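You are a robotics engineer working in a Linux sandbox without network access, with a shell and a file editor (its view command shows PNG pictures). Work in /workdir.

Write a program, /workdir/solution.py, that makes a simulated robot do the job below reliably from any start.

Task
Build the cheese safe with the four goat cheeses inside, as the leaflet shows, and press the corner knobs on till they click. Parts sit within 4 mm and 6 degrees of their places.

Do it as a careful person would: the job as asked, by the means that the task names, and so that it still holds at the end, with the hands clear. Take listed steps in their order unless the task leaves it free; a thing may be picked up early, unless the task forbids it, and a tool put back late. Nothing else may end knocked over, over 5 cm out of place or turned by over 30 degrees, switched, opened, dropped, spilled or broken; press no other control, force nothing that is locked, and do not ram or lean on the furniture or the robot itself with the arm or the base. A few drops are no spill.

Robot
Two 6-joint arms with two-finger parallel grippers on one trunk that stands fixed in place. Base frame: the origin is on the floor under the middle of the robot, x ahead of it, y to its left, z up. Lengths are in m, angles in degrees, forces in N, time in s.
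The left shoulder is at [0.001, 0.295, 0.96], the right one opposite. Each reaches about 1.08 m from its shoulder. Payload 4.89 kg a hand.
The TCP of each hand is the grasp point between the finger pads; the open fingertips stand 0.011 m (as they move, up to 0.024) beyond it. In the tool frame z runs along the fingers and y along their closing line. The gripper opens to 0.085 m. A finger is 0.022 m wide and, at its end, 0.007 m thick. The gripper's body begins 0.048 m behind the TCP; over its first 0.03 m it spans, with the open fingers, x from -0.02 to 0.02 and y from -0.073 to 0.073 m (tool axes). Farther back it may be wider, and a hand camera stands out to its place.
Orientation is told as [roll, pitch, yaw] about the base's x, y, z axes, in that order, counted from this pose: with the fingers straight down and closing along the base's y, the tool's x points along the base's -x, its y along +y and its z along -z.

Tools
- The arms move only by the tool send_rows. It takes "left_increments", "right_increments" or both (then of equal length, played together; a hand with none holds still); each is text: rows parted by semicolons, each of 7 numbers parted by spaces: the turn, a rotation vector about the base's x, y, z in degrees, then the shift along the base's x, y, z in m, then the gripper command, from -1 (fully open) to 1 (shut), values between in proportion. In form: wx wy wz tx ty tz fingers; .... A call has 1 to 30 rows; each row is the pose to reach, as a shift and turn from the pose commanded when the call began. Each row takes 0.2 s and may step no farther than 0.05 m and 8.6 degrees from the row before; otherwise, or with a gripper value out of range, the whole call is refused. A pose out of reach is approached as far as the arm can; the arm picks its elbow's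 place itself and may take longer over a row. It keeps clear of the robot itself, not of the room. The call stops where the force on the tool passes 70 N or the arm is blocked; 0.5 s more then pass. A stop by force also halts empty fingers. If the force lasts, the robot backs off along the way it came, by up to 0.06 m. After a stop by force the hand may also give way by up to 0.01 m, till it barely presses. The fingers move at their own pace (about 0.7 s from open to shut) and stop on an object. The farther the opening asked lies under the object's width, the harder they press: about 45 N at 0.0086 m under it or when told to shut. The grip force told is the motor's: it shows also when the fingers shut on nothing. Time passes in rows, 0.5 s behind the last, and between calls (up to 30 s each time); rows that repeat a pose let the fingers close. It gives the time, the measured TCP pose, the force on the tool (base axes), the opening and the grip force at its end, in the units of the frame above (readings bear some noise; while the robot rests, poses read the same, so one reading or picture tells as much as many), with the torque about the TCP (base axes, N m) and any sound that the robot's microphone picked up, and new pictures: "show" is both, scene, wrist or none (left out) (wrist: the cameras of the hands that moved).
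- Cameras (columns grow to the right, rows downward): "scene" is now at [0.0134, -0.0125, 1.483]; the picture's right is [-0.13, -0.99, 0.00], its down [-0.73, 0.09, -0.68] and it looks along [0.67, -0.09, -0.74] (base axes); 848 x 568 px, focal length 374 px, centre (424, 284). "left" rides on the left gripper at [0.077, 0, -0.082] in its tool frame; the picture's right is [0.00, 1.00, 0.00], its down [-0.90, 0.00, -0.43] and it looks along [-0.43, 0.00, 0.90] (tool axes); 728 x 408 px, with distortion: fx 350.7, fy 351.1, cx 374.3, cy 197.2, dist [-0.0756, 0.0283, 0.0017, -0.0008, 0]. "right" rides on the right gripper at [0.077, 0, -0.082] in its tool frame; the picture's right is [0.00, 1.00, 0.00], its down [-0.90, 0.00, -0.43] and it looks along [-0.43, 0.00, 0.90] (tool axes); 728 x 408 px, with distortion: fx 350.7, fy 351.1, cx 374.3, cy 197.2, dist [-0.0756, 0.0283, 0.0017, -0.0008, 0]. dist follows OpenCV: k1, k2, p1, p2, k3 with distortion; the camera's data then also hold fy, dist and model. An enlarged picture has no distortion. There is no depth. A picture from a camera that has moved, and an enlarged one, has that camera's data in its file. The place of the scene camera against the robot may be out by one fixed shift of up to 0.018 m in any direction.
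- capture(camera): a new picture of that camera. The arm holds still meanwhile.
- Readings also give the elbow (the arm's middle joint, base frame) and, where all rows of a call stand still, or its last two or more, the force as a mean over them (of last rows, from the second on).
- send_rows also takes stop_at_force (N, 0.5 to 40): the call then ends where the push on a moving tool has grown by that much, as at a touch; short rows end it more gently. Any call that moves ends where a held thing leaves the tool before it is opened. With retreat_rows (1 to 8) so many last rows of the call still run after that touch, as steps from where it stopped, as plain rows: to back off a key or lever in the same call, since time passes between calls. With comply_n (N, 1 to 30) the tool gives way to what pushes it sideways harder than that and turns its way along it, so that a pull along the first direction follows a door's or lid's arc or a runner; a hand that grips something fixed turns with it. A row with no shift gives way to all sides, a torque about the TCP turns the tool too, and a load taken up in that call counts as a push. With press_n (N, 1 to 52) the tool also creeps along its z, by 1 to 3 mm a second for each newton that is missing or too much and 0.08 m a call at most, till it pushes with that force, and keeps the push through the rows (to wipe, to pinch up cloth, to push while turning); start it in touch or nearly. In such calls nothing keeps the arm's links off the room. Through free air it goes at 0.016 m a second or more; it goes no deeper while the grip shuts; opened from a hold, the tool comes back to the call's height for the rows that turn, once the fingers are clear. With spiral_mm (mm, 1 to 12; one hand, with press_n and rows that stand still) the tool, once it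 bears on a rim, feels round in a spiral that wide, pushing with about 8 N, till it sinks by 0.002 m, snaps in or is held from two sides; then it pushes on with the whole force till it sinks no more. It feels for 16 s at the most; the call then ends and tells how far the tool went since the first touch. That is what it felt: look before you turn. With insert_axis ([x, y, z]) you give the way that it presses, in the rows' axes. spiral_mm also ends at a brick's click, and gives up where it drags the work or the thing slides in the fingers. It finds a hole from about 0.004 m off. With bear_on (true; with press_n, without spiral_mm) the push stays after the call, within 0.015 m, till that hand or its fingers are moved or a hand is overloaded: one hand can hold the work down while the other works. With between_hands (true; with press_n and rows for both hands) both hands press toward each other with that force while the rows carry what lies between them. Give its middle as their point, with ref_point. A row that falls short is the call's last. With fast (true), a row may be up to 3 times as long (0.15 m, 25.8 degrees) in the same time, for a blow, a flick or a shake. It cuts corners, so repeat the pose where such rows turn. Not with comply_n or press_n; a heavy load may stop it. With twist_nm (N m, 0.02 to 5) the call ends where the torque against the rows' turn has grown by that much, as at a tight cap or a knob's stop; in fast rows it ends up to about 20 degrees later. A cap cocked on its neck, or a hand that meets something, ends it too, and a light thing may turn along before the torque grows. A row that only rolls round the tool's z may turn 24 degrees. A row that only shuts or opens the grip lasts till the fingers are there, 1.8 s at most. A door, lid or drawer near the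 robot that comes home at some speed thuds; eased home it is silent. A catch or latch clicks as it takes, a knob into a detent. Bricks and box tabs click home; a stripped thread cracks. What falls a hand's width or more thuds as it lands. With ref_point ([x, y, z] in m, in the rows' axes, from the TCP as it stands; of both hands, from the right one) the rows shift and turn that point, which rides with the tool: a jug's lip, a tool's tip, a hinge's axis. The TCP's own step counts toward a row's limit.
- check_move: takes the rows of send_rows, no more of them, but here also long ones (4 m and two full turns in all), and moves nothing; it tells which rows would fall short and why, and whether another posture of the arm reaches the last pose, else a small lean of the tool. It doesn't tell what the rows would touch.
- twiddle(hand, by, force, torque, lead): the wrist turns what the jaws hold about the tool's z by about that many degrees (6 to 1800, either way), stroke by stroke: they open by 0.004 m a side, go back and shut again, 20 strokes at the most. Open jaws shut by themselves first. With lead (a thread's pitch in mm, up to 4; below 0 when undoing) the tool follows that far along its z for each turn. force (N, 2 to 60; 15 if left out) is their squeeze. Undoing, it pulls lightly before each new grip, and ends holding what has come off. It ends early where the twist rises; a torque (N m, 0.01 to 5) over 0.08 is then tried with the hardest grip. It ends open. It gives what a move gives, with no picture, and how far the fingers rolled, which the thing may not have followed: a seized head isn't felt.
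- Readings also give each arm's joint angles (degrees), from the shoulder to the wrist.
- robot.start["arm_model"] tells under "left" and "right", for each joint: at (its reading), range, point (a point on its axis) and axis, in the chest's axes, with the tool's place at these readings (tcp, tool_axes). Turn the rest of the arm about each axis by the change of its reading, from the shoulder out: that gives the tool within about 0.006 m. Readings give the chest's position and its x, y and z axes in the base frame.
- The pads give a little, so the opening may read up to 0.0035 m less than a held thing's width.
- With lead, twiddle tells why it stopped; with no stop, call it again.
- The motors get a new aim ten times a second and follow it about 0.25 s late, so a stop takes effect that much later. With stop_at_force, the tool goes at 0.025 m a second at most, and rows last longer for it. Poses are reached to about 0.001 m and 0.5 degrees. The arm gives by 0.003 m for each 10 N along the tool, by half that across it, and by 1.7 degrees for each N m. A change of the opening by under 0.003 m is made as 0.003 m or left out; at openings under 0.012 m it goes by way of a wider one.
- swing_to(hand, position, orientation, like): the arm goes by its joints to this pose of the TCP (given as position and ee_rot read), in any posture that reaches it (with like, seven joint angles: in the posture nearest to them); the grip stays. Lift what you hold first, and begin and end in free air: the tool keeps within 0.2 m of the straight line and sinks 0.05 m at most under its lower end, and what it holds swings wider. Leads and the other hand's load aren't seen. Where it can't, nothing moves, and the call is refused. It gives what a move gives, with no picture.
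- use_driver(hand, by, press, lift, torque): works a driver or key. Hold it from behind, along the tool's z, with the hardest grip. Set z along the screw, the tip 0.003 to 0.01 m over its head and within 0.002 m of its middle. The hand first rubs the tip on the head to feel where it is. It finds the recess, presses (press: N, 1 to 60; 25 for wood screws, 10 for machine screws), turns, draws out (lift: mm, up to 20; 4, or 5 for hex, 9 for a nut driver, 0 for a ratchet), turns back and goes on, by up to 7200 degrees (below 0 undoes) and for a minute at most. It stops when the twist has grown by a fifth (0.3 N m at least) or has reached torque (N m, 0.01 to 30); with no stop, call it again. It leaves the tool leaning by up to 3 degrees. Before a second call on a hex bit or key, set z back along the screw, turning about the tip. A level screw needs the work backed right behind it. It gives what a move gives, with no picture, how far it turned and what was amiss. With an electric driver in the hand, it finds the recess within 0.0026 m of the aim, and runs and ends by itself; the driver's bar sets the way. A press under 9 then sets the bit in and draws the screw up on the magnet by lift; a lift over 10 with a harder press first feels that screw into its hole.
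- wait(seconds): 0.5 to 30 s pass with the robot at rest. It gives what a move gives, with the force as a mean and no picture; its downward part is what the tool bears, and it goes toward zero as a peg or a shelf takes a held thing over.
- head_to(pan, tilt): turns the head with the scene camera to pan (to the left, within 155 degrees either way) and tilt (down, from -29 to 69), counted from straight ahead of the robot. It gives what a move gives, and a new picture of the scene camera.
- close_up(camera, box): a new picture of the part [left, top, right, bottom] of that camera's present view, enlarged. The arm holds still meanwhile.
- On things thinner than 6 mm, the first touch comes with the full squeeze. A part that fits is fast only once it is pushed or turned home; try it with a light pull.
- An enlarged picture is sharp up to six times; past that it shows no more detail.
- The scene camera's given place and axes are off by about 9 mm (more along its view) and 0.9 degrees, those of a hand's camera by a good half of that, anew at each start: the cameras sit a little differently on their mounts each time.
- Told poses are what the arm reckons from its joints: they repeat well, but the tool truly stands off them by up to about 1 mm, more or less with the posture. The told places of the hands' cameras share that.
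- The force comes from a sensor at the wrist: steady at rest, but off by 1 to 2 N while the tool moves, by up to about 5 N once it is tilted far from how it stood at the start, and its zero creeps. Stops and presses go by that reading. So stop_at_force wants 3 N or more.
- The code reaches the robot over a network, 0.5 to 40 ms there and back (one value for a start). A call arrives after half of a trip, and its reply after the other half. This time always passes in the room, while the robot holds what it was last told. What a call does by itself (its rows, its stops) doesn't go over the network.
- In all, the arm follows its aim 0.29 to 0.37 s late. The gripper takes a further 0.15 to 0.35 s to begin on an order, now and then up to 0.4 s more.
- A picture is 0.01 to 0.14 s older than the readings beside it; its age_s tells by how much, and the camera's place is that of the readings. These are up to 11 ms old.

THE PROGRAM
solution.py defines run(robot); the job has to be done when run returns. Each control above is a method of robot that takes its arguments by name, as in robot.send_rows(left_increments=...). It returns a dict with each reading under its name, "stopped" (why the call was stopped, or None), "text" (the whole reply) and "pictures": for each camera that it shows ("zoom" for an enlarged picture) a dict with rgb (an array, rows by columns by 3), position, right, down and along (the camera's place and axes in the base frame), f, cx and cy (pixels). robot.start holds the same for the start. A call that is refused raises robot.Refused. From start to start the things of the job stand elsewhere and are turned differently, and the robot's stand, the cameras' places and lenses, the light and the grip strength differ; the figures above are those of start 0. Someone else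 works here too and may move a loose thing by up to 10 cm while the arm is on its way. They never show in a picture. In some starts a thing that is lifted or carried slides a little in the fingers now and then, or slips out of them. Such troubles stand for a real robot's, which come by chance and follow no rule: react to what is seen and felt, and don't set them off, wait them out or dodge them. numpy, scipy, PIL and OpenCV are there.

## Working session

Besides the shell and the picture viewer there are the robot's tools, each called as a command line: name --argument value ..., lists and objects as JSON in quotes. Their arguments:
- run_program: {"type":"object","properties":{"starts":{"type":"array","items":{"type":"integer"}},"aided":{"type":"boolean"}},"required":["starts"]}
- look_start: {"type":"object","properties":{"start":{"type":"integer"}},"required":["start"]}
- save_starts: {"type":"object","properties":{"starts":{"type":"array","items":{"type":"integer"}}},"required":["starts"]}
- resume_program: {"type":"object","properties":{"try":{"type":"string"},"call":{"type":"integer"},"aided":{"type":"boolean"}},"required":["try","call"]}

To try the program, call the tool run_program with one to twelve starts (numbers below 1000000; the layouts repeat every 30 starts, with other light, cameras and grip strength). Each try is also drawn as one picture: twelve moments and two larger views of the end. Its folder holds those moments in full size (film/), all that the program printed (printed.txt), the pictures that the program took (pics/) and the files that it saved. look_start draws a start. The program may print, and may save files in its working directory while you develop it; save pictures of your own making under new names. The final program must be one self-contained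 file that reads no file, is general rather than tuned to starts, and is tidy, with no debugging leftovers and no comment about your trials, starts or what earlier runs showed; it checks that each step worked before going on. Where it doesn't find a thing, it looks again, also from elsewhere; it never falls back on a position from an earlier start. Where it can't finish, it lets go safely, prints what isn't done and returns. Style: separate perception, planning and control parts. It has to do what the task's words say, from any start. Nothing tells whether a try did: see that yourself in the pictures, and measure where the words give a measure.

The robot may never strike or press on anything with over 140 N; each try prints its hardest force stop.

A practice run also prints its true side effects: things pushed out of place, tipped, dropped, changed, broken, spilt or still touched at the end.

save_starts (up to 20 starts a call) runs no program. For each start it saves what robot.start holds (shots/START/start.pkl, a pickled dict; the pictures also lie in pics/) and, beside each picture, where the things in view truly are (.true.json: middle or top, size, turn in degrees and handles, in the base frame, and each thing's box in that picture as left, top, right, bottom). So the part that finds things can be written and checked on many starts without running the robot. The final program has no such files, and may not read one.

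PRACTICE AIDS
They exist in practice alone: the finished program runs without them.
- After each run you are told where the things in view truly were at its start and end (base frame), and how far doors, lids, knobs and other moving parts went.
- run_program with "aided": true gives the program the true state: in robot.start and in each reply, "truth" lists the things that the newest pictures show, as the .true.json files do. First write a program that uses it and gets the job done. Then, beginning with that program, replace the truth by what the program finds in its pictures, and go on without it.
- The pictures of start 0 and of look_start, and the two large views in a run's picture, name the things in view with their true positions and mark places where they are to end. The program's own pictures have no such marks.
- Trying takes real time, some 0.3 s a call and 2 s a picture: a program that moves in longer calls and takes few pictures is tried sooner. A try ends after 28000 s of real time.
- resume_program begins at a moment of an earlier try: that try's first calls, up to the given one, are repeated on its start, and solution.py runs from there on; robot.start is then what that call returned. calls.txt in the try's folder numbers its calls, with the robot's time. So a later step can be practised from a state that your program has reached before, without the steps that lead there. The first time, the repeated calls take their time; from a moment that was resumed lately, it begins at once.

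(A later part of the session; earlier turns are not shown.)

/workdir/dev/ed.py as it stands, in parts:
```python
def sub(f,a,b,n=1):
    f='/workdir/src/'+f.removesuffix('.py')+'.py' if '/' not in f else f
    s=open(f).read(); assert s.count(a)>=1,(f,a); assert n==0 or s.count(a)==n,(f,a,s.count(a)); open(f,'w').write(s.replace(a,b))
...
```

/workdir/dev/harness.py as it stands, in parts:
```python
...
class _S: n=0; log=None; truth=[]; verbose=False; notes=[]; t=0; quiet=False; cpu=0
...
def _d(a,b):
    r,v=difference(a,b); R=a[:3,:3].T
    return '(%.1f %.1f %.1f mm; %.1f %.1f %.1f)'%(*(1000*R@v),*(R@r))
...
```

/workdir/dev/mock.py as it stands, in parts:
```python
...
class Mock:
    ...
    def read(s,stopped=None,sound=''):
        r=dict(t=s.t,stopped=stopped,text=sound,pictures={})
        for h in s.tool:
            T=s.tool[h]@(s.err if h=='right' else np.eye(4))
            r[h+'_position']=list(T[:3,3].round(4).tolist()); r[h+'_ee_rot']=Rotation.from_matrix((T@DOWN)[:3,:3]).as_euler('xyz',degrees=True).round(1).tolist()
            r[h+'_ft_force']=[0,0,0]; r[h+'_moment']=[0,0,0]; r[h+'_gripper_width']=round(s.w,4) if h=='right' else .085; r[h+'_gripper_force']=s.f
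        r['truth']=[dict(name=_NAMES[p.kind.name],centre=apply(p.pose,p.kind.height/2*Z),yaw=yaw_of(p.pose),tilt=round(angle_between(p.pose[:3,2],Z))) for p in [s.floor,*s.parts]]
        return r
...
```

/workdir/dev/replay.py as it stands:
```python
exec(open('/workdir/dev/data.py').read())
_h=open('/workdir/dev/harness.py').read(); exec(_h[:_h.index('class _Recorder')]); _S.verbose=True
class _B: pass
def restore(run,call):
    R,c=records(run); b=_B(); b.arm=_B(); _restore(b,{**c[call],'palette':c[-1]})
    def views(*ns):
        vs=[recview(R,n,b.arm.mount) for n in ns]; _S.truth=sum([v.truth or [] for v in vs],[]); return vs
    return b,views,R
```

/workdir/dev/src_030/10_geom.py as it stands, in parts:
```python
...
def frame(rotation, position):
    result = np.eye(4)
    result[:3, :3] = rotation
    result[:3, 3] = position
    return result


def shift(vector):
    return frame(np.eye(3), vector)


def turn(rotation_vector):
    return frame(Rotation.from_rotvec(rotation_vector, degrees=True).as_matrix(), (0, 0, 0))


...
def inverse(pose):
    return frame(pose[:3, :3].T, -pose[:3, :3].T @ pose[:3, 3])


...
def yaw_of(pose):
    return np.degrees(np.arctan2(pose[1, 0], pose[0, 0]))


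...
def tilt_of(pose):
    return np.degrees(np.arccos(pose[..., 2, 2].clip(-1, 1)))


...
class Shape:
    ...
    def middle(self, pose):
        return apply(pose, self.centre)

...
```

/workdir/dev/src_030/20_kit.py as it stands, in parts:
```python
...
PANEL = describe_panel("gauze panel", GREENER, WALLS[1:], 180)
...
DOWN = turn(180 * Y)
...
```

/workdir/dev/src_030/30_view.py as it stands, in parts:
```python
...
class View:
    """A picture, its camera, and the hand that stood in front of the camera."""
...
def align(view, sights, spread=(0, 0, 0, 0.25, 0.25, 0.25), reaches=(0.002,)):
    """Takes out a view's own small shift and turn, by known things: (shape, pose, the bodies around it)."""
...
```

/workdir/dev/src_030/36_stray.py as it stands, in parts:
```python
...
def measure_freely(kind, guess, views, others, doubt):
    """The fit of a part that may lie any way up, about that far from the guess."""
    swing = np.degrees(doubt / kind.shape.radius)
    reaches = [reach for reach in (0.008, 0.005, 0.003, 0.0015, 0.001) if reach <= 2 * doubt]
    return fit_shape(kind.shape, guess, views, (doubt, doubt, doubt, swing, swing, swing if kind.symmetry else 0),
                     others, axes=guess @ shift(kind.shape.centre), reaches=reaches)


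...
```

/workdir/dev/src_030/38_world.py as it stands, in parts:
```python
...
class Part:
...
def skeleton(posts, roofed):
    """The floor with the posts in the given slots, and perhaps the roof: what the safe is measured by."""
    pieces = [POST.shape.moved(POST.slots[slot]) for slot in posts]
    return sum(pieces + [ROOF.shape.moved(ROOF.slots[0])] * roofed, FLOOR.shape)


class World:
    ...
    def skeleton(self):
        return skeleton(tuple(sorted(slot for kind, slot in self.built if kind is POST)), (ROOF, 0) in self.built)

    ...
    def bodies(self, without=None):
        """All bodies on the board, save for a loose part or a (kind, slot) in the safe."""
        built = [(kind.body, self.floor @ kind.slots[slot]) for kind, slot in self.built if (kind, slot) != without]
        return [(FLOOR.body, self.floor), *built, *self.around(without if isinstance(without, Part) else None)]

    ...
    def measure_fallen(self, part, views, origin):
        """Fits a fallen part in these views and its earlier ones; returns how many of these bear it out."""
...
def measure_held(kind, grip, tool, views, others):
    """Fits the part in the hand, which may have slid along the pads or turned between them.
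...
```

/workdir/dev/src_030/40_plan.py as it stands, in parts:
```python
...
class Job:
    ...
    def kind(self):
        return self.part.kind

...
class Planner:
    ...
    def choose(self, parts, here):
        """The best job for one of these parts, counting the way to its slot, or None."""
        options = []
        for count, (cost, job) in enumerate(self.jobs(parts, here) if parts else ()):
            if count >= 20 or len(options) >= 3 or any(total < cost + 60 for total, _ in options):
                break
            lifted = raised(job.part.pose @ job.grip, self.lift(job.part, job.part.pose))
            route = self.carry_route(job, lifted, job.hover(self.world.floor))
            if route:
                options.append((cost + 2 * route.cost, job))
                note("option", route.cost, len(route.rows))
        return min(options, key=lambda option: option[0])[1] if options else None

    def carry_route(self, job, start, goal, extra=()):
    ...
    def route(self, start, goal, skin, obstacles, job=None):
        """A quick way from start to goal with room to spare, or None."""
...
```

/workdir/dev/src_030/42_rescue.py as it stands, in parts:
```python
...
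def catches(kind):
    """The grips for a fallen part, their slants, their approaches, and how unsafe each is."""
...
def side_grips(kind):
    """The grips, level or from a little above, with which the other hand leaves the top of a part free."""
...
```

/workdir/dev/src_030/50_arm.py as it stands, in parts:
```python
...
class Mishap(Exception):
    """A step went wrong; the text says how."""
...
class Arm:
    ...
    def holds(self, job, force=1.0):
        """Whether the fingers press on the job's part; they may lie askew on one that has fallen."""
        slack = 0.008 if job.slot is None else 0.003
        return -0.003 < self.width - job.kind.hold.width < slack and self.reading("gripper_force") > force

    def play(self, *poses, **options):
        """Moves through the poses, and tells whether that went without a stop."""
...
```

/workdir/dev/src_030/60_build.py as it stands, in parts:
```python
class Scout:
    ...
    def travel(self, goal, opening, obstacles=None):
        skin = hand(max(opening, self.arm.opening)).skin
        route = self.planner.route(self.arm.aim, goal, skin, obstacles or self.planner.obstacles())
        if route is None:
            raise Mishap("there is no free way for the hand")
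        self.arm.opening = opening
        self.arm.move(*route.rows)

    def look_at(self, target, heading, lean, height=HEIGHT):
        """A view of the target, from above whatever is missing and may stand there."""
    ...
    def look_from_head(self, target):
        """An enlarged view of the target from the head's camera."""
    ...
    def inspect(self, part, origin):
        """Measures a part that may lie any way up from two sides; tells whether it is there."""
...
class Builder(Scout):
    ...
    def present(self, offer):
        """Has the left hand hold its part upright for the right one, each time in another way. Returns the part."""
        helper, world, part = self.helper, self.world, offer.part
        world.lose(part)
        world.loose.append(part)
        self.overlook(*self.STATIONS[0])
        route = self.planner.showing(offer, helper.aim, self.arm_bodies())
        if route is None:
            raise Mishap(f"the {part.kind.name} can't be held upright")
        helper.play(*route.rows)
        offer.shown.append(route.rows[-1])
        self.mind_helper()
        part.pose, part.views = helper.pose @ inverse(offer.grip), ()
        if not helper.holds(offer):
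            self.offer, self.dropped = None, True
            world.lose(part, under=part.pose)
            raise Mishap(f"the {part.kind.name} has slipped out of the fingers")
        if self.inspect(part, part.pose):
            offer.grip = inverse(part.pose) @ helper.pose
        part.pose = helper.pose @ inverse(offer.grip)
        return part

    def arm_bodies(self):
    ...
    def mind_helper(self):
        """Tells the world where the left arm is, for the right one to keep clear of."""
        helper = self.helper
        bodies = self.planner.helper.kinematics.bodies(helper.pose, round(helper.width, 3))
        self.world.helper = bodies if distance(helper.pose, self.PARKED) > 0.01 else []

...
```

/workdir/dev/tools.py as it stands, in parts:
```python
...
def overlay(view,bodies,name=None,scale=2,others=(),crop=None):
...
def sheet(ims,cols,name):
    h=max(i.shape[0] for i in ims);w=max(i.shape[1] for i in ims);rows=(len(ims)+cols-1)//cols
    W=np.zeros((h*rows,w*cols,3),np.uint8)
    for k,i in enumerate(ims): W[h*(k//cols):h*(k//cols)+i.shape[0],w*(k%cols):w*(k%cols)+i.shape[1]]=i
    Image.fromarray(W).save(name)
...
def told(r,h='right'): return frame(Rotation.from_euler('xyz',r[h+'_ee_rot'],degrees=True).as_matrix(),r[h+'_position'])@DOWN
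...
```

```bash
cd /workdir; export OMP_NUM_THREADS=1 OPENBLAS_NUM_THREADS=1; grep -n "def overlay" -A18 dev/tools.py; grep -n "def sheet" -A10 dev/tools.py; grep -n "def recview" -A14 dev/tools.py; python - <<'E'
exec(open('/workdir/dev/replay.py').read())
b,views,R=restore('031_start395',128)
vs=views(165,167); w=b.world
for t in _S.truth:
    if t['name']=='gauze panel': print(t['centre'],t['yaw'],t['tilt'])
print([k for k in R[163][2].keys()])
r=R[163][2]
L=frame(Rotation.from_euler('xyz',r['left_ee_rot'],degrees=True).as_matrix(),r['left_position'])@DOWN
print(L)
E
```

```text
5:def overlay(view,bodies,name=None,scale=2,others=(),crop=None):
6-    im=cv2.resize(view.rgb.astype(np.uint8),None,fx=scale,fy=scale,interpolation=cv2.INTER_CUBIC)
7-    for sh,T in bodies:
8-        e=EdgeSamples(view,sh,T,others,0.001,count=600)
9-        if not len(e.points): continue
10-        m,t=e.match(np.zeros(len(e.points)),max(1,0.0004/e.pixel))
11-        for o,mm,tt in zip(e.origins,m,t):
12-            c=(0,255,0) if tt>0.12 and abs(mm)<max(1,0.0004/e.pixel) else (255,0,255)
13-            cv2.circle(im,tuple(np.round(((o+0.5)*scale-0.5)*16).astype(int)),12,c,-1,cv2.LINE_AA,4)
14-    if crop: im=im[crop[1]*scale:crop[3]*scale,crop[0]*scale:crop[2]*scale]
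15-    if name: Image.fromarray(im).save(name)
16-    return im
17-def sheet(ims,cols,name):
18-    h=max(i.shape[0] for i in ims);w=max(i.shape[1] for i in ims);rows=(len(ims)+cols-1)//cols
19-    W=np.zeros((h*rows,w*cols,3),np.uint8)
20-    for k,i in enumerate(ims): W[h*(k//cols):h*(k//cols)+i.shape[0],w*(k%cols):w*(k%cols)+i.shape[1]]=i
21-    Image.fromarray(W).save(name)
22-def backproject(view,px,z):
23-    xy=(np.array(px,float)-view.middle)/view.focal
17:def sheet(ims,cols,name):
18-    h=max(i.shape[0] for i in ims);w=max(i.shape[1] for i in ims);rows=(len(ims)+cols-1)//cols
19-    W=np.zeros((h*rows,w*cols,3),np.uint8)
20-    for k,i in enumerate(ims): W[h*(k//cols):h*(k//cols)+i.shape[0],w*(k%cols):w*(k%cols)+i.shape[1]]=i
21-    Image.fromarray(W).save(name)
22-def backproject(view,px,z):
23-    xy=(np.array(px,float)-view.middle)/view.focal
24-    if view.distortion is not None:
25-        xy=cv2.undistortPoints(xy.reshape(-1,1,2),np.eye(3),np.array(view.distortion)).reshape(xy.shape)
26-    d=np.concatenate([xy,np.ones(xy.shape[:-1]+(1,))],-1)@view.pose[:3,:3].T
27-    o=view.pose[:3,3]
66:def recview(R,n,mount=np.eye(4),cam='right'):
67-    p=dict(R[n][2]['pictures'][cam]); p['rgb']=cv2.imdecode(p['rgb'],1)
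68-    r=[e[2] for e in R[:n+1] if 'right_position' in e[2]][-1]
69-    if cam!='scene': p['position']=apply(told(r),CAMERA_PLACE)
70-    v=View(p,mount,[(fingers(round(r['right_gripper_width'],3)),told(r))] if cam!='scene' else ()); v.tool=told(r); v.truth=R[n][2].get('truth'); return v
[0.47, -0.018, 0.801] 46.0 0
[0.51, -0.057, 0.801] 46.0 0
[0.613, -0.043, 1.039] 135.0 0
[0.47, -0.018, 0.801] 46.0 0
[0.51, -0.057, 0.801] 46.0 0
[0.613, -0.043, 1.039] 135.0 0
['stopped', 'text', 't', 'left_position', 'left_ee_rot', 'left_ft_force', 'left_moment', 'left_gripper_width', 'left_gripper_force', 'left_joint angles', 'left_elbow', 'right_position', 'right_ee_rot', 'right_ft_force', 'right_moment', 'right_gripper_width', 'right_gripper_force', 'right_joint angles', 'right_elbow', "left joints allow a turn about the tool's z of", 'chest position', 'chest axes', 'head pan, tilt', 'truth', 'pictures']
[[-0.0035  0.7083  0.7059  0.5592]
 [ 0.      0.7059 -0.7083  0.0109]
 [-1.     -0.0025 -0.0025  1.032 ]
 [ 0.      0.      0.      1.    ]]
```

```bash
cd /workdir; export OMP_NUM_THREADS=1 OPENBLAS_NUM_THREADS=1; python - <<'E'
exec(open('/workdir/dev/replay.py').read())
b,views,R=restore('031_start395',128)
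vs=views(165,167); w=b.world
r=R[163][2]
L=frame(Rotation.from_euler('xyz',r['left_ee_rot'],degrees=True).as_matrix(),r['left_position'])@DOWN
takes=side_grips(PANEL); 
c=[t for t in takes if np.linalg.norm(t[:3,3]-(-0.0758,0,0.0585))<0.0005]
print(len(c))
for g in c:
    P=L@inverse(g); print(tilt_of(P),PANEL.shape.middle(P),yaw_of(P))
P=min((L@inverse(g) for g in c),key=tilt_of)
others=[*w.bodies(),*b.planner.helper.kinematics.bodies(L,0.007)]
f=measure_freely(PANEL,P,vs,others,0.004); print(f.quality,f.matched,f.shown,_d(P,f.pose),PANEL.shape.middle(f.pose))
T=shift((0.613,-0.043,1.039-0.0585))@turn(yaw_of(P)*Z)
f2=measure_freely(PANEL,T,vs,others,0.002); print(f2.quality,f2.matched,f2.shown,_d(P,f2.pose),PANEL.shape.middle(f2.pose))
sheet([overlay(v,[(PANEL.shape,p)],others=others,crop=(250,0,480,280),scale=2) for p in (P,f.pose,f2.pose) for v in vs],6,'view/t.png')
E
```

```text
1
0.19999999999981224 [ 0.6127 -0.0428  1.0318] -45.1001745290301
0.5737226277372263 [615. 564.] [ 939. 1116.] (1.7 2.2 -7.8 mm; -0.0 -0.1 0.6) [ 0.6153 -0.0423  1.024 ]
0.8275007648829196 [834.     962.0919] [ 996.     1174.5018] (1.5 0.8 5.7 mm; -0.2 -0.5 0.1) [ 0.6141 -0.0428  1.0376]
```

View /workdir/view/t.png

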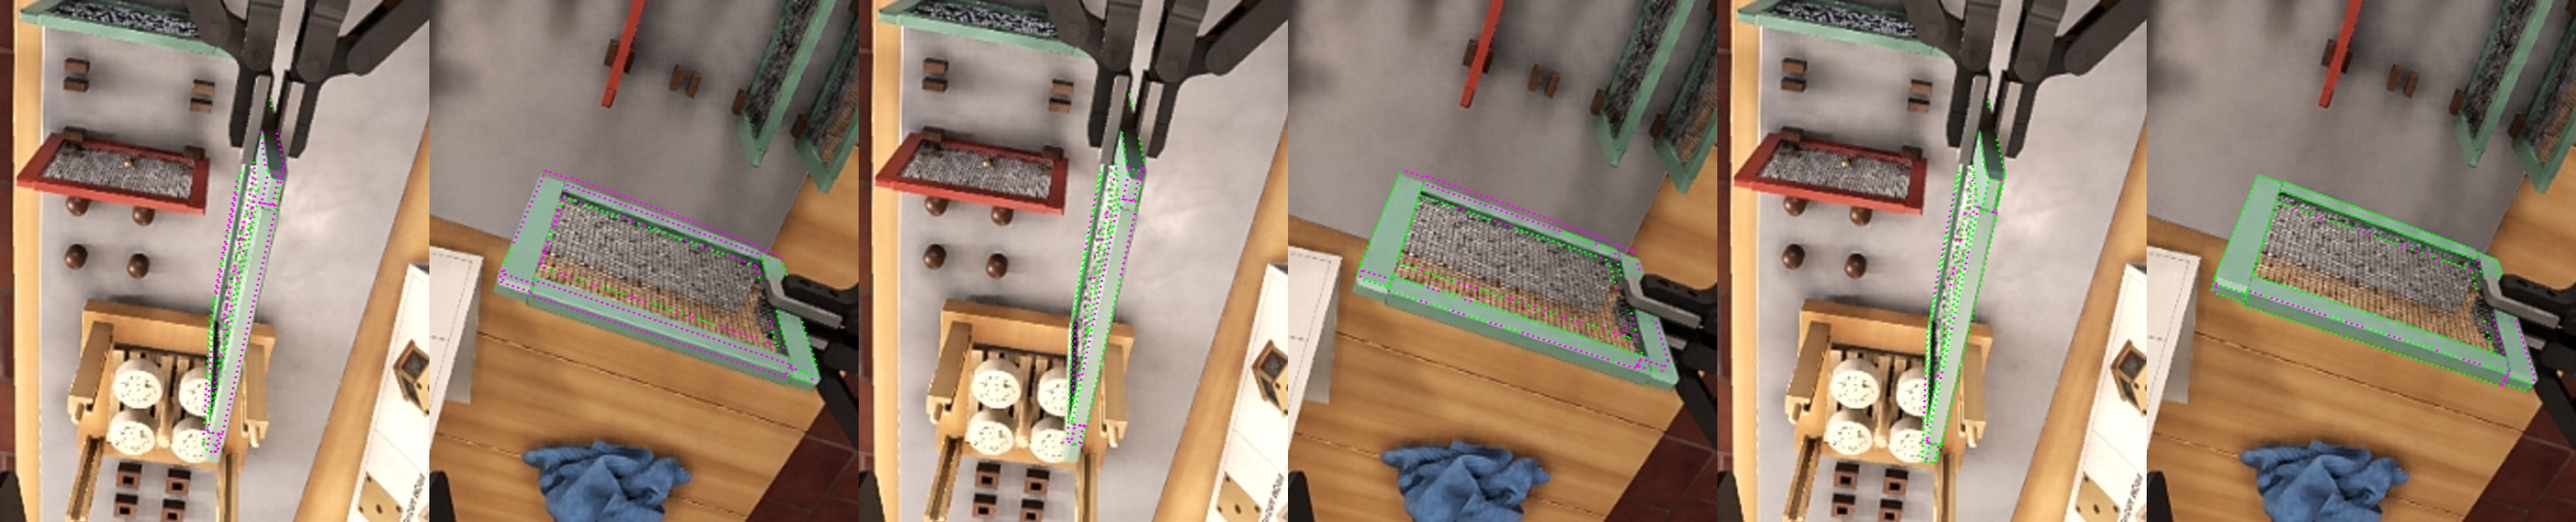

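```bash
cd /workdir; grep -n "echoes" src/*.py | cut -c1-170; for r in runs/031_start*; do echo $r; grep -A4 "^  meeting" $r/log.txt | grep " held" | cut -c1-170; done; echo; grep -h " fallen" runs/031_start*/log.txt | awk '{ if ($0 ~ /0\.2[0-9]* *\] tilt|0\.3[0-9]* *\] tilt/) print }' | cut -c1-200 | head -60
```

```text
src/20_kit.py:40:    echoes: tuple = ()   # and after these shifts
src/20_kit.py:102:                echoes=(0.016 * Y, -0.016 * Y), flips=(90 * Z,),
src/20_kit.py:128:                echoes=tuple(step * 0.01 * Z for step in (-2, -1, 1, 2)), flips=(180 * X, 90 * Z, 180 * Z, 270 * Z),
src/20_kit.py:150:                echoes=tuple(step * 0.0045 * X for step in (-3, -2, -1, 1, 2, 3)),
src/35_find.py:91:    echoes = [fit.pose @ shift(echo) for echo in kind.echoes if not echo[2]]
src/35_find.py:92:    fit = best_of([fit, *(measure(kind, echo, views, others, 0.002) for echo in echoes)])
src/36_stray.py:142:        starts = [*(about(kind.shape.centre, flip) for flip in kind.flips), *map(shift, kind.echoes)]
runs/031_start394
 held gauze panel q 0.91/1860 [0.85 0.96] [865. 995.] vs grip (-3.5 -0.6 0.5 mm; -0.3 1.4 -0.1) err(0.3 -0.1 0.7; yaw 179.7 tilt 14)
runs/031_start395
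 held gauze panel q 0.80/1968 [0.89 0.77] [ 453. 1515.] vs grip (0.8 -0.0 0.0 mm; -0.2 0.4 -0.2) err(0.6 1.9 -4.8; yaw -179.8 tilt 165)
runs/031_start396
 held gauze panel q 0.92/1858 [0.95 0.9 ] [ 664. 1194.] vs grip (-0.0 -0.1 -0.2 mm; -0.1 0.1 0.0) err(-0.3 0.7 0.5; yaw -0.2 tilt 0)
 held front panel q 0.61/1704 [0.44 0.73] [ 674. 1031.] vs grip (-1.8 3.6 -10.5 mm; 1.4 1.0 -0.3) err(-4.7 3.8 -4.5; yaw -1.5 tilt 29)
runs/031_start397
 held front panel q 0.91/2152 [0.89 0.92] [ 663. 1489.] vs grip (6.9 -0.3 3.0 mm; -0.2 -3.7 -0.3) err(-0.9 4.3 1.4; yaw -0.1 tilt 6)
 held front panel q 0.96/2168 [0.93 0.98] [ 667. 1502.] vs grip (0.3 0.2 0.1 mm; 0.0 -0.1 0.1) err(-0.7 4.5 1.0; yaw -0.2 tilt 26)
runs/031_start398
 held gauze panel q 0.90/2436 [0.89 0.92] [1333. 1103.] vs grip (1.3 -0.6 2.7 mm; -0.3 0.1 0.0) err(-0.5 0.2 0.2; yaw 0.1 tilt 0)
 held gauze panel q 0.83/2719 [0.75 0.86] [ 761. 1958.] vs grip (0.5 -0.1 -0.0 mm; -0.1 -0.2 0.0) err(0.2 0.3 0.2; yaw 0.4 tilt 29)
runs/031_start399
 held gauze panel q 0.94/2676 [0.97 0.91] [1432. 1244.] vs grip (0.6 0.2 -0.0 mm; 0.1 -0.4 0.0) err(-0.3 0.1 0.9; yaw 0.1 tilt 0)
runs/031_start400
 held gauze panel q 0.93/1942 [0.98 0.9 ] [ 712. 1231.] vs grip (-0.7 -0.2 -1.6 mm; -0.0 -0.2 -0.0) err(-0.5 0.3 0.1; yaw -179.5 tilt 20)
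 held front panel q 0.85/2061 [0.84 0.85] [ 483. 1577.] vs grip (0.3 -0.5 -0.5 mm; -0.1 0.2 -0.3) err(0.5 4.1 -0.7; yaw -0.3 tilt 13)
runs/031_start401
 held gauze panel q 0.96/1899 [0.99 0.95] [ 615. 1284.] vs grip (-1.4 -0.1 -0.2 mm; -0.2 0.4 0.0) err(-1.4 1.2 0.2; yaw -179.9 tilt 0)
 held gauze panel q 0.92/1518 [0.9  0.93] [526. 991.] vs grip (-0.3 -0.7 1.4 mm; -0.2 0.1 -0.0) err(0.8 -1.5 0.3; yaw -179.8 tilt 0)
 held front panel q 0.90/2329 [0.85 0.92] [ 577. 1752.] vs grip (7.3 -0.5 4.0 mm; -0.1 -4.4 -0.2) err(-2.1 4.8 -0.7; yaw -0.3 tilt 26)

 fallen gauze panel rough 0.89 q 0.88 [ 921. 1172.] moved (-0.5 0.9 -0.3 mm; 0.2 -0.1 179.8) uvh [-0.2975  0.0203  0.2892] tilt 0 yaw 30 err [ 0.3 -0.5  0.3] true tilt 0
 fallen gauze panel rough 0.89 q 0.90 [697.] moved (-0.0 -0.4 0.2 mm; -0.1 -0.1 -180.0) uvh [-0.2977  0.0205  0.2895] tilt 0 yaw 30 err [ 0.4 -0.1  0.5] true tilt 0
 fallen front panel rough 0.84 q 0.84 [1056. 1199.] moved (-0.2 0.5 -1.0 mm; 0.2 -0.1 0.1) uvh [-0.3002  0.0279  0.2894] tilt 0 yaw 165 err [ 0.1 -1.1  0.4] true tilt 0
 fallen front panel rough 0.84 q 0.91 [906.] moved (0.4 0.1 0.6 mm; -0.0 0.2 -0.1) uvh [-0.3008  0.0279  0.29  ] tilt 0 yaw 165 err [-0.3 -0.7  1. ] true tilt 0
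 fallen gauze panel rough 0.75 q 0.75 [765. 981.] moved (-59.3 -0.3 52.0 mm; 3.1 89.1 2.9) uvh [-0.2987  0.0191  0.284 ] tilt 89 yaw 78 err [ -1.2   0.4 -12.8] true tilt 0
 fallen gauze panel rough 0.67 q 0.44 [723.] moved (-16.7 -1.0 -0.3 mm; -0.2 0.7 1.6) uvh [-0.2993  0.0173  0.2999] tilt 90 yaw 89 err [-2.9 -0.5  3.1] true tilt 0
 fallen gauze panel rough 0.89 q 0.89 [1097. 1171.] moved (-0.5 0.5 -0.1 mm; 0.1 0.1 -0.1) uvh [-0.2984  0.0199  0.2902] tilt 0 yaw 45 err [-0.4  1.1  0.6] true tilt 0
 fallen gauze panel rough 0.90 q 0.91 [746.] moved (-0.3 -0.3 0.1 mm; -0.2 -0.2 -179.9) uvh [-0.2984  0.0197  0.2903] tilt 0 yaw -135 err [-0.6 -0.   0.6] true tilt 0
 fallen front panel rough 0.80 q 0.80 [1178. 1417.] moved (4.3 0.9 -6.6 mm; 0.2 -0.5 -0.2) uvh [-0.2954  0.0222  0.2835] tilt 1 yaw 30 err [-0.1  0.5  0.8] true tilt 0
 fallen front panel rough 0.83 q 0.91 [1181.] moved (0.3 -0.1 0.1 mm; 0.1 0.1 0.1) uvh [-0.295   0.0222  0.2836] tilt 1 yaw 30 err [0.3 0.2 1. ] true tilt 0
 fallen front panel rough 0.70 q 0.70 [1073. 1197.] moved (0.8 -0.9 2.0 mm; -0.4 -0.1 0.3) uvh [-0.301   0.0293  0.2919] tilt 1 yaw 164 err [-0.2  0.5  2.4] true tilt 0
 fallen front panel rough 0.74 q 0.90 [895.] moved (0.5 0.3 -1.1 mm; 0.2 0.2 -0.1) uvh [-0.3017  0.0295  0.2908] tilt 0 yaw 164 err [-0.6  0.1  1.3] true tilt 0
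 fallen gauze panel rough 0.86 q 0.86 [1112. 1125.] moved (0.6 0.5 0.1 mm; 0.2 0.2 -179.9) uvh [-0.3032  0.021   0.2896] tilt 0 yaw -134 err [-0.4  0.7  0.3] true tilt 0
 fallen gauze panel rough 0.80 q 0.79 [1334.] moved (-0.3 -0.3 -0.4 mm; 0.3 0.3 179.6) uvh [-0.3032  0.0208  0.2892] tilt 0 yaw -134 err [-0.6 -0.4 -0.1] true tilt 0
 fallen gauze panel rough 0.91 q 0.90 [ 962. 1163.] moved (-0.7 0.1 0.4 mm; -0.1 0.2 0.1) uvh [-0.3039  0.0204  0.2904] tilt 0 yaw 166 err [-0.  -0.3  1.1] true tilt 1
 fallen gauze panel rough 0.85 q 0.79 [1303.] moved (0.2 -0.3 -0.2 mm; 0.1 0.1 0.0) uvh [-0.304   0.0208  0.2903] tilt 1 yaw 166 err [0.2 0.1 0.9] true tilt 1
 fallen gauze panel rough 0.94 q 0.94 [1109. 1140.] moved (0.8 0.8 -0.6 mm; 0.2 -0.1 -0.1) uvh [-0.2987  0.0203  0.2891] tilt 0 yaw 46 err [0.2 0.9 1.5] true tilt 0
 fallen gauze panel rough 0.89 q 0.82 [1283.] moved (-0.1 -0.1 -0.3 mm; 0.0 0.1 0.1) uvh [-0.2986  0.0202  0.2888] tilt 0 yaw 46 err [ 0.2 -0.3  1.3] true tilt 0
 fallen gauze panel rough 0.83 q 0.82 [ 951. 1134.] moved (-0.5 1.5 -0.2 mm; 0.4 0.2 0.0) uvh [-0.2984  0.0214  0.2907] tilt 0 yaw 0 err [0.6 0.4 0.2] true tilt 180
 fallen gauze panel rough 0.85 q 0.92 [744.] moved (-0.1 -0.2 0.5 mm; 0.1 -0.0 0.1) uvh [-0.2984  0.0211  0.2912] tilt 0 yaw 0 err [0.4 0.3 0.7] true tilt 180
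 fallen front panel rough 0.74 q 0.74 [1032. 1207.] moved (0.7 -0.9 -0.9 mm; -0.1 -0.4 0.2) uvh [-0.301   0.0293  0.2895] tilt 0 yaw 165 err [ 0.5  0.6 -1. ] true tilt 0
 fallen front panel rough 0.76 q 0.83 [895.] moved (0.4 0.5 0.4 mm; 0.1 0.1 0.0) uvh [-0.3016  0.029   0.2899] tilt 0 yaw 165 err [-0.2  0.9 -0.6] true tilt 0
 fallen gauze panel rough 0.85 q 0.85 [ 894. 1179.] moved (0.8 0.8 -0.7 mm; 0.0 -0.5 0.2) uvh [-0.2982  0.019   0.2895] tilt 1 yaw -151 err [ 0.  -1.7 -0.1] true tilt 0
 fallen gauze panel rough 0.88 q 0.97 [738.] moved (-0.1 -0.2 0.4 mm; -0.0 0.0 -0.1) uvh [-0.2982  0.0192  0.2899] tilt 1 yaw -151 err [ 0.2 -1.5  0.3] true tilt 0
 fallen gauze panel rough 0.86 q 0.86 [1077. 1187.] moved (-0.7 -1.6 -1.1 mm; -0.2 0.0 0.0) uvh [-0.2977  0.019   0.2891] tilt 0 yaw 29 err [ 0.3 -1.3  0.4] true tilt 0
 fallen gauze panel rough 0.87 q 0.94 [749.] moved (-0.0 -0.0 0.2 mm; -0.2 0.2 -0.2) uvh [-0.2976  0.0192  0.2892] tilt 0 yaw 29 err [ 0.5 -2.2  0.6] true tilt 0
 fallen front panel rough 0.85 q 0.85 [1060. 1203.] moved (0.9 0.3 0.4 mm; 0.1 -0.3 0.0) uvh [-0.3013  0.0289  0.2906] tilt 0 yaw 164 err [ 0.8 -1.6  0.9] true tilt 0
 fallen front panel rough 0.85 q 0.82 [902.] moved (0.2 0.1 -0.7 mm; 0.2 0.2 0.0) uvh [-0.3017  0.0291  0.2899] tilt 0 yaw 164 err [-0.3 -1.1  0.2] true tilt 0
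```

```bash
cd /workdir; export OMP_NUM_THREADS=1 OPENBLAS_NUM_THREADS=1; sed -n 60,200p dev/tools.py; python - <<'E'
exec(open('/workdir/dev/replay.py').read())
b,views,R=restore('031_start395',128)
w=b.world
v,=views(154); 
print([ (t['centre'],t['yaw'],t['tilt']) for t in _S.truth if t['name']=='gauze panel'])
p=dict(R[155][2]['pictures']['zoom']); p['rgb']=cv2.imdecode(p['rgb'],1)
h=View(p,b.head.mount,b.planner.kinematics.bodies(v.tool,0.007)); m0=h.mount
w.loose=[q for q in w.loose if not(q.kind is PANEL and np.linalg.norm(q.middle[:2]-(0.47,-0.018))>0.01 and np.linalg.norm(q.middle[:2]-(0.51,-0.057))>0.01)]
w.align([h]); print(_d(m0,h.mount))
tools=catches(PANEL)[0]
c=[t for t in tools if np.linalg.norm(t[:3,3]-(0.0155,0,-0.0109))<0.0002]
print(len(c))
T=[t for t in _S.truth if t['name']=='gauze panel' and t['centre'][2]>0.9][0]
for g in {tuple(t.round(3).ravel()):t for t in c}.values():
    P=v.tool@inverse(g); print(tilt_of(P),PANEL.shape.middle(P)-T['centre'])
g=min(c,key=lambda g:np.linalg.norm(PANEL.shape.middle(v.tool@inverse(g))-T['centre']))
f=measure_held(PANEL,g,v.tool,[v,h],w.bodies()); print(f.quality,f.matched/f.shown,PANEL.shape.middle(f.pose)-T['centre'])
P2=shift(T['centre']-PANEL.shape.middle(f.pose))@f.pose
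f2=measure_held(PANEL,inverse(P2)@v.tool,v.tool,[v,h],w.bodies()); print(f2.quality,f2.matched/f2.shown,PANEL.shape.middle(f2.pose)-T['centre'])
sheet([overlay(h,[(PANEL.shape,p),(w.skeleton(),w.floor)],scale=1) for p in (f.pose,f2.pose)],2,'view/t.png')
E
```

```text
        try: e=pickle.load(f)
        except EOFError: break
        if e[0] in('checkpoint','palette'): cps[e[1]]=e[2]
        else: out.append(e)
    return out,cps
def told(r,h='right'): return frame(Rotation.from_euler('xyz',r[h+'_ee_rot'],degrees=True).as_matrix(),r[h+'_position'])@DOWN
def recview(R,n,mount=np.eye(4),cam='right'):
    p=dict(R[n][2]['pictures'][cam]); p['rgb']=cv2.imdecode(p['rgb'],1)
    r=[e[2] for e in R[:n+1] if 'right_position' in e[2]][-1]
    if cam!='scene': p['position']=apply(told(r),CAMERA_PLACE)
    v=View(p,mount,[(fingers(round(r['right_gripper_width'],3)),told(r))] if cam!='scene' else ()); v.tool=told(r); v.truth=R[n][2].get('truth'); return v
[([0.47, -0.018, 0.801], 46.0, 0), ([0.51, -0.057, 0.801], 46.0, 0), ([0.614, -0.043, 1.027], 60.0, 165)]
(0.0 0.0 0.0 mm; 0.0 0.0 -0.0)
24
164.89191278630014 [-0.0013  0.0009  0.0056]
165.09180679936523 [-0.0341 -0.0562  0.0054]
0.803876878043282 [0.8742 0.7829] [-0.0024 -0.0006  0.0045]
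0.7855040947531227 [0.8289 0.7723] [-0.0025 -0.0007  0.0046]
```

View /workdir/view/t.png

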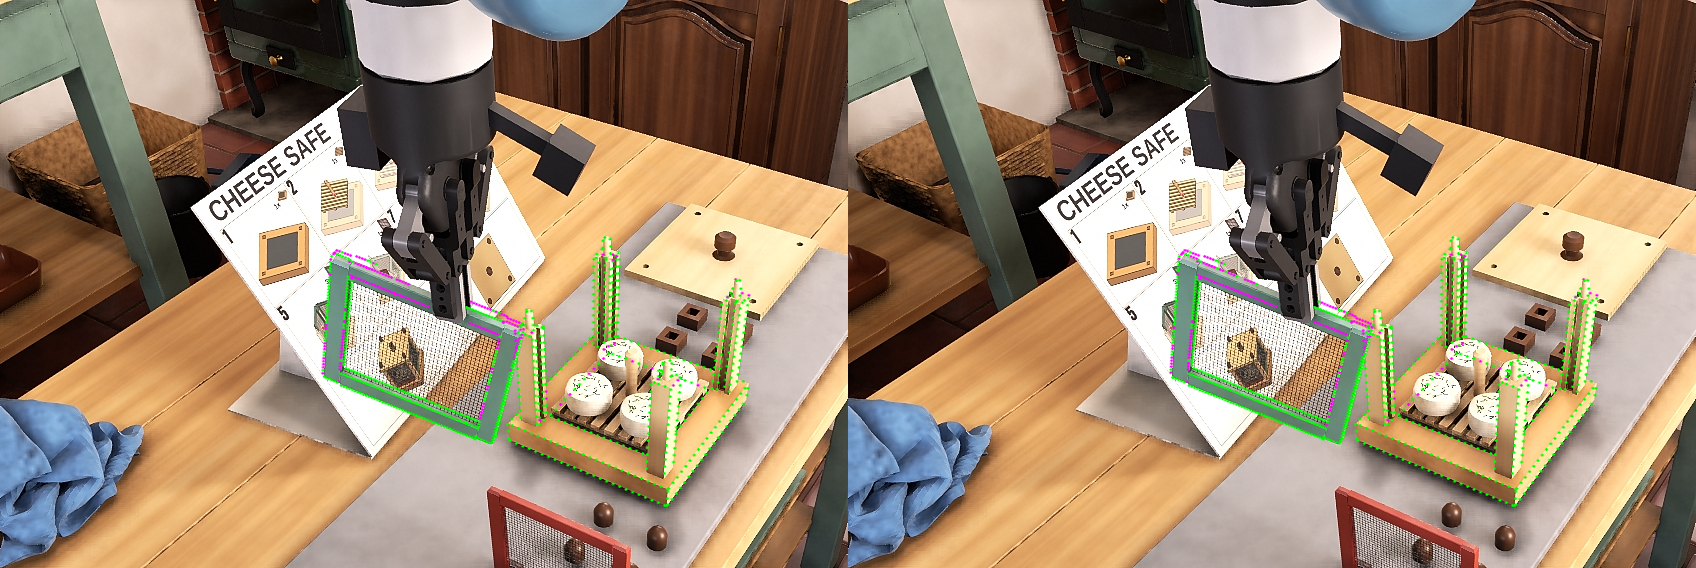

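```bash
cd /workdir; export OMP_NUM_THREADS=1 OPENBLAS_NUM_THREADS=1; python - <<'E'
exec(open('/workdir/dev/replay.py').read())
b,views,R=restore('031_start395',128)
w=b.world
v,=views(154); 
p=dict(R[155][2]['pictures']['zoom']); p['rgb']=cv2.imdecode(p['rgb'],1)
h=View(p,b.head.mount,b.planner.kinematics.bodies(v.tool,0.007)); m0=h.mount
w.align([h])
tools=catches(PANEL)[0]
c=[t for t in tools if np.linalg.norm(t[:3,3]-(0.0155,0,-0.0109))<0.0002]
T=[t for t in _S.truth if t['name']=='gauze panel' and t['centre'][2]>0.9][0]
print(T)
g=min(c,key=lambda g:np.linalg.norm(PANEL.shape.middle(v.tool@inverse(g))-T['centre']))
P=v.tool@inverse(g)
res=[]
for dz in np.arange(-0.004,0.012,0.002):
  for vs in ([h],[v,h]):
    f=measure_freely(PANEL,P@shift(dz*Z),vs,w.bodies(),0.002); res.append(f)
    print(round(dz,3),len(vs),(f.matched/f.shown).round(2),(PANEL.shape.middle(f.pose)-T['centre']).round(4),_d(P,f.pose))
f=max(res[1::2],key=lambda f:f.quality)
sheet([overlay(h,[(PANEL.shape,f.pose)],scale=3,crop=(300,230,560,460)),overlay(v,[(PANEL.shape,f.pose)],scale=3,crop=(300,100,460,330))],2,'view/t.png')
E
```

```text
{'name': 'gauze panel', 'centre': [0.614, -0.043, 1.027], 'size': [0.139, 0.007, 0.117], 'yaw': 60.0, 'tilt': 165, 'foot_top_z': [0.952, 1.102]}
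-0.004 1 [0.61] [-0.0019 -0.0022  0.0103] (1.2 -1.6 -5.4 mm; -0.5 0.4 0.3)
-0.004 2 [0.81 0.57] [-0.0028 -0.0021  0.0108] (1.5 -0.3 -5.9 mm; -0.1 0.4 -0.3)
-0.002 1 [0.78] [-0.0042 -0.0011  0.0058] (2.6 0.9 -1.1 mm; -0.6 0.4 -0.1)
-0.002 2 [0.81 0.77] [-0.0033 -0.0012  0.0051] (2.6 -0.0 -0.2 mm; -0.7 0.2 -0.3)
0.0 1 [0.79] [-0.0035 -0.0011  0.0052] (2.5 0.3 -0.4 mm; -0.6 0.3 -0.2)
0.0 2 [0.89 0.71] [-0.0027 -0.0005  0.0049] (1.6 -0.1 0.1 mm; -0.5 0.4 -0.2)
0.002 1 [0.95] [-0.0026 -0.0005  0.0019] (3.0 2.8 3.1 mm; 2.3 -0.2 -0.5)
0.002 2 [0.92 0.87] [ 0.0001 -0.0002  0.0002] (1.7 0.2 5.1 mm; 1.9 -0.1 -0.2)
0.004 1 [0.94] [-0.0021 -0.0005  0.0015] (2.9 2.2 3.6 mm; 2.3 -0.3 -0.6)
0.004 2 [0.92 0.87] [ 0.0001 -0.0002  0.0002] (1.7 0.2 5.1 mm; 1.9 -0.1 -0.2)
0.006 1 [0.94] [-0.0016 -0.0005  0.0011] (2.7 1.7 4.0 mm; 2.2 -0.3 -0.6)
0.006 2 [0.92 0.87] [ 0.0001 -0.0002  0.0002] (1.7 0.2 5.2 mm; 1.9 -0.1 -0.2)
0.008 1 [0.63] [-0.001   0.0008 -0.0016] (1.2 -1.8 7.0 mm; -1.4 0.6 0.4)
0.008 2 [0.84 0.7 ] [-0.0032  0.0003 -0.0004] (2.7 0.1 5.4 mm; -1.2 0.2 -0.2)
0.01 1 [0.53] [-0.0013  0.002  -0.006 ] (1.4 -0.7 11.4 mm; -1.1 0.6 0.6)
0.01 2 [0.79 0.59] [-0.0025  0.0015 -0.0054] (2.7 0.2 10.5 mm; -1.0 0.2 -0.3)
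```

View /workdir/view/t.png

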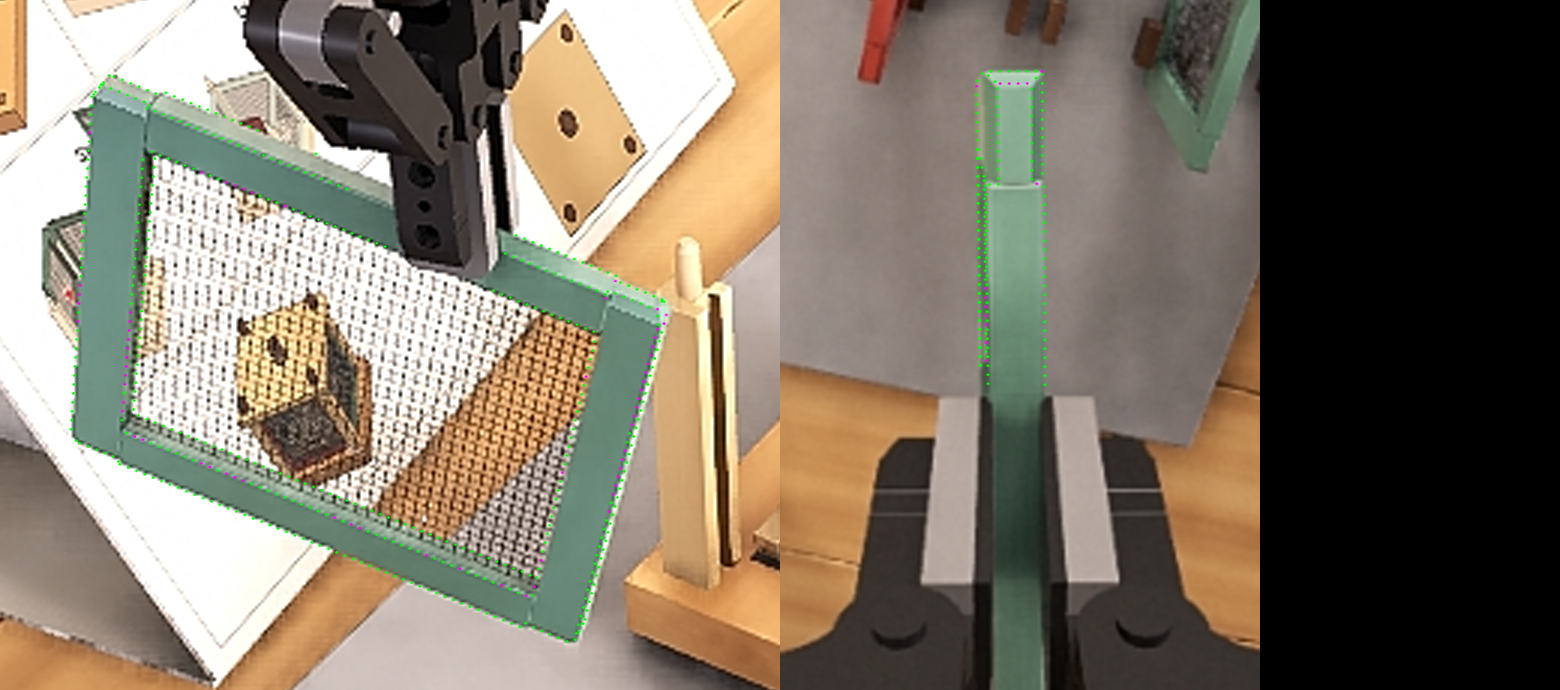

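```bash
cd /workdir; export OMP_NUM_THREADS=1 OPENBLAS_NUM_THREADS=1; python - <<'E'
exec(open('/workdir/dev/ed.py').read())
sub('src/20_kit.py',"""                echoes=tuple(step * 0.0045 * X for step in (-3, -2, -1, 1, 2, 3)),
""","""                echoes=tuple(step * way for step in (-3, -2, -1, 1, 2, 3) for way in (0.0045 * X, 0.005 * Z)),
""")
sub('src/60_build.py',"""        if route is None:
            raise Mishap(f"the {part.kind.name} can't be held upright")
        helper.play(*route.rows)
        offer.shown.append(route.rows[-1])
        self.mind_helper()
""","""        if route:
            helper.play(*route.rows)
            offer.shown.append(route.rows[-1])
            self.mind_helper()
""")
E
cat dev/ed.py; python - <<'E'
exec(open('/workdir/dev/replay.py').read())
import time
b,views,R=restore('031_start395',128)
vs=views(165,167); w=b.world
r=R[163][2]
L=told(r,'left')
g,=[t for t in side_grips(PANEL) if np.linalg.norm(t[:3,3]-(-0.0758,0,0.0585))<0.0005]
w.helper=b.planner.helper.kinematics.bodies(L,0.007)
for dx,dz in ((0,0),(0,-.005),(.005,0),(0,.015),(-.006,-.004)):
    P=L@inverse(g)@shift((dx,0,dz)); part=Part(PANEL,P); t=time.time()
    print(w.measure_fallen(part,vs,P),round(time.time()-t,1))
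E
```

```text
def sub(f,a,b,n=1):
    f='/workdir/src/'+f.removesuffix('.py')+'.py' if '/' not in f else f
    s=open(f).read(); assert s.count(a)>=1,(f,a); assert n==0 or s.count(a)==n,(f,a,s.count(a)); open(f,'w').write(s.replace(a,b))
def cut(f,a,b,new):
    """replace from the start of a up to (not including) b"""
    f='/workdir/src/'+f.removesuffix('.py')+'.py' if '/' not in f else f
    s=open(f).read(); assert s.count(a)==1,(f,a,s.count(a)); i=s.index(a); j=s.index(b,i+1) if b else len(s); open(f,'w').write(s[:i]+new+s[j:])
 fallen gauze panel rough 0.76 q 0.75 [ 946. 1214.] moved (2.0 1.5 17.2 mm; 3.8 -0.9 0.1) uvh [-0.2969  0.0172  0.3067] tilt 4 yaw -1 err [-1.2 -2.2  9.9] true tilt 0
2 2.0
 fallen gauze panel rough 0.82 q 0.82 [ 996. 1174.] moved (1.5 0.8 10.6 mm; -0.2 -0.5 0.1) uvh [-0.2969  0.0206  0.2952] tilt 0 yaw -1 err [ 1.1  0.2 -1.5] true tilt 0
2 2.1
 fallen gauze panel rough 0.79 q 0.79 [ 909. 1163.] moved (-3.1 5.0 6.6 mm; 2.3 -0.7 0.1) uvh [-0.2967  0.0222  0.2961] tilt 2 yaw -1 err [ 2.4  1.2 -0.7] true tilt 0
2 2.1
 fallen gauze panel rough 0.83 q 0.82 [ 996. 1174.] moved (1.5 0.8 -9.3 mm; -0.2 -0.5 0.1) uvh [-0.2969  0.0206  0.2953] tilt 0 yaw -1 err [ 1.1  0.2 -1.5] true tilt 0
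2 0.8
 fallen gauze panel rough 0.79 q 0.79 [ 909. 1161.] moved (8.0 5.0 10.7 mm; 2.3 -0.7 0.1) uvh [-0.2967  0.0222  0.2962] tilt 2 yaw -1 err [ 2.4  1.2 -0.6] true tilt 0
2 2.1
```

```bash
cd /workdir; export OMP_NUM_THREADS=1 OPENBLAS_NUM_THREADS=1; grep -n "def label_evidence" -A16 src/35_find.py; python - <<'E'
exec(open('/workdir/dev/ed.py').read())
sub('src/60_build.py',"""        part.pose, part.views = helper.pose @ inverse(offer.grip), ()
        if not helper.holds(offer):
""","""        part.pose = helper.pose @ inverse(offer.grip)
        if not helper.holds(offer):
""")
sub('src/60_build.py',"""        if self.inspect(part, part.pose):
            offer.grip""","""        part.views = (self.look_from_head(part.middle),)
        if self.inspect(part, part.pose):
            offer.grip""")
E
cat dev/drops.py dev/tough.py; cat dev/drops.py dev/tough.py > /tmp/patch.py; echo '_COUNTS=(("post",4,2),("gauz",3,1),("fron",1,.5)); _UNTIL=13; _SEED=11' >> /tmp/patch.py; python dev/build.py dev --patch /tmp/patch.py; python dev/lint.py
```

```text
74:def label_evidence(pose, views, others):
75-    """Above 0 if the views show the front panel's label where this pose has it, below 0 if they show none."""
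76-    label, rail = (apply(pose, [(side * x, -0.004, z) for side in (-1, 1) for x in xs for z in (0.1095, 0.1125)])
77-                   for xs in (np.linspace(0.002, 0.028, 7), np.linspace(0.037, 0.053, 5)))
78-    total = 0.0
79-    for view in views:
80-        frontal = unit(label.mean(axis=0) - view.pose[:3, 3]) @ pose[:3, 1]
81-        tones = [view.tones_at(points, others) for points in (label, rail)]
82-        if frontal > 0.25 and min(map(len, tones)) > 6:
83-            paler = np.median(tones[0][:, 2]) - np.median(tones[1][:, 2])
84-            total += frontal * (np.clip(paler / -REDDER[2], 0, 1) - 0.5)
85-    return total
86-
87-
88-def measure_surely(kind, guess, views, others):
89-    """Measures a part, and tries the shifts and turns after which it looks much the same."""
90-    fit = measure(kind, guess, views, others, 0.002)

# ---- practice only: open the fingers in the middle of some carries ----
_carry=Builder.carry
def _dropping(self,job,goal):
    key=(job.kind.name[:4],sum(k is job.kind for k,_ in self.world.built))
    if _S.plan is None: _S.plan=_PLAN(np.random.default_rng(int(abs(self.world.floor[0,3]*1e6))%1000+_SEED)); _log('drop plan',_S.plan,show=True)
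    if key not in _S.plan or job.slot is None: return _carry(self,job,goal)
    d=_S.plan.pop(key); arm=self.arm
    lifted=raised(arm.aim,self.planner.lift(job.part,arm.aim@inverse(job.grip))); route=self.planner.carry_route(job,lifted,goal)
    rows=[arm.aim,*steps(arm.aim,lifted,0.008),lifted,*route.rows]
    cum=np.cumsum([distance(a,b) for a,b in zip(rows,rows[1:])]); d=0.08+(d-.1)/.15*(min(.25,cum[-1])-.08); k=min(int(np.searchsorted(cum,d)),len(cum)-2); rows=rows[1:k+3]
    while len(rows)>30: arm.play(*rows[:10]); rows=rows[10:]; k-=10
    g=lambda i:1-2*(arm.opening if i<k-1 else job.kind.hold.width+.012)/FULL_OPENING
    arm.readings=self.robot.send_rows(right_increments=';'.join(' '.join('%.5f'%v for v in np.r_[(*difference(arm.aim,r),g(i))]) for i,r in enumerate(rows)))
    arm.aim=arm.pose; arm.play(arm.aim)
    _log('DROPPED',key,'at %.2f'%d,apply(inverse(self.world.floor),(arm.pose@inverse(job.grip))[:3,3]),show=True)
    self.check_grip(job,arm.look()); _carry(self,job,goal)
Builder.carry=_dropping; _S.plan=None; _SEED=0
def _PLAN(r): return {(k,int(r.integers(n))):round(r.uniform(.1,.25),2) for k,n in(('rack',1),('chee',4),('post',4),('gauz',3),('fron',1),('roof',1),('knob',4))}
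class _Done(BaseException): pass
_UNTIL=99
_pick=Builder.pick
def _pick2(self,kind):
    if len(self.world.built)>=_UNTIL: raise _Done
    return _pick(self,kind)
Builder.pick=_pick2

# ---- practice only: go on after a failed rescue ----
_fill=Builder.fill; _look=Builder.look_for; _S.vain=set(); Builder.PATIENCE=6
def _look2(self,kind):
    if kind in _S.vain: return
    _look(self,kind)
    if self.world.missing(kind): _S.vain.add(kind); _log('NOT FOUND',kind.name,[(t['centre'],t['tilt']) for t in _S.truth if t['name']==_NAMES[kind.name]],show=True)
def _fill2(self,kind):
    if kind is CHEESE and self.world.free_slots(RACK): return
    try: _fill(self,kind)
    except Mishap as m:
        _log('FAILED',kind.name,m,show=True); self.give_up()
        if kind is POST: raise
    except Exception: _log(_tb.format_exc(),show=True); self.give_up()
Builder.fill=_fill2; Builder.look_for=_look2
def _PLAN(r):
    p={}
    for k,n,m in _COUNTS:
        for i in r.permutation(n)[:int(m)+(r.random()<m%1)]: p[k,int(i)]=round(r.uniform(.1,.25),2)
    return p
_COUNTS=(("rack",1,.25),("chee",4,.5),("post",4,1),("gauz",3,2),("fron",1,1),("roof",1,.5),("knob",4,2))
3023 lines
unused local snap score
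unused local _true kind
unused local _save s
undefined set()
long [965, 1203, 2878, 2896, 2897, 2898, 2904, 2907, 2909, 2911, 2918, 2923, 2924, 2925, 2928, 2931, 2936, 2937, 2949, 2952, 2954, 2981, 2984, 2986, 2989, 2994, 3008]
```

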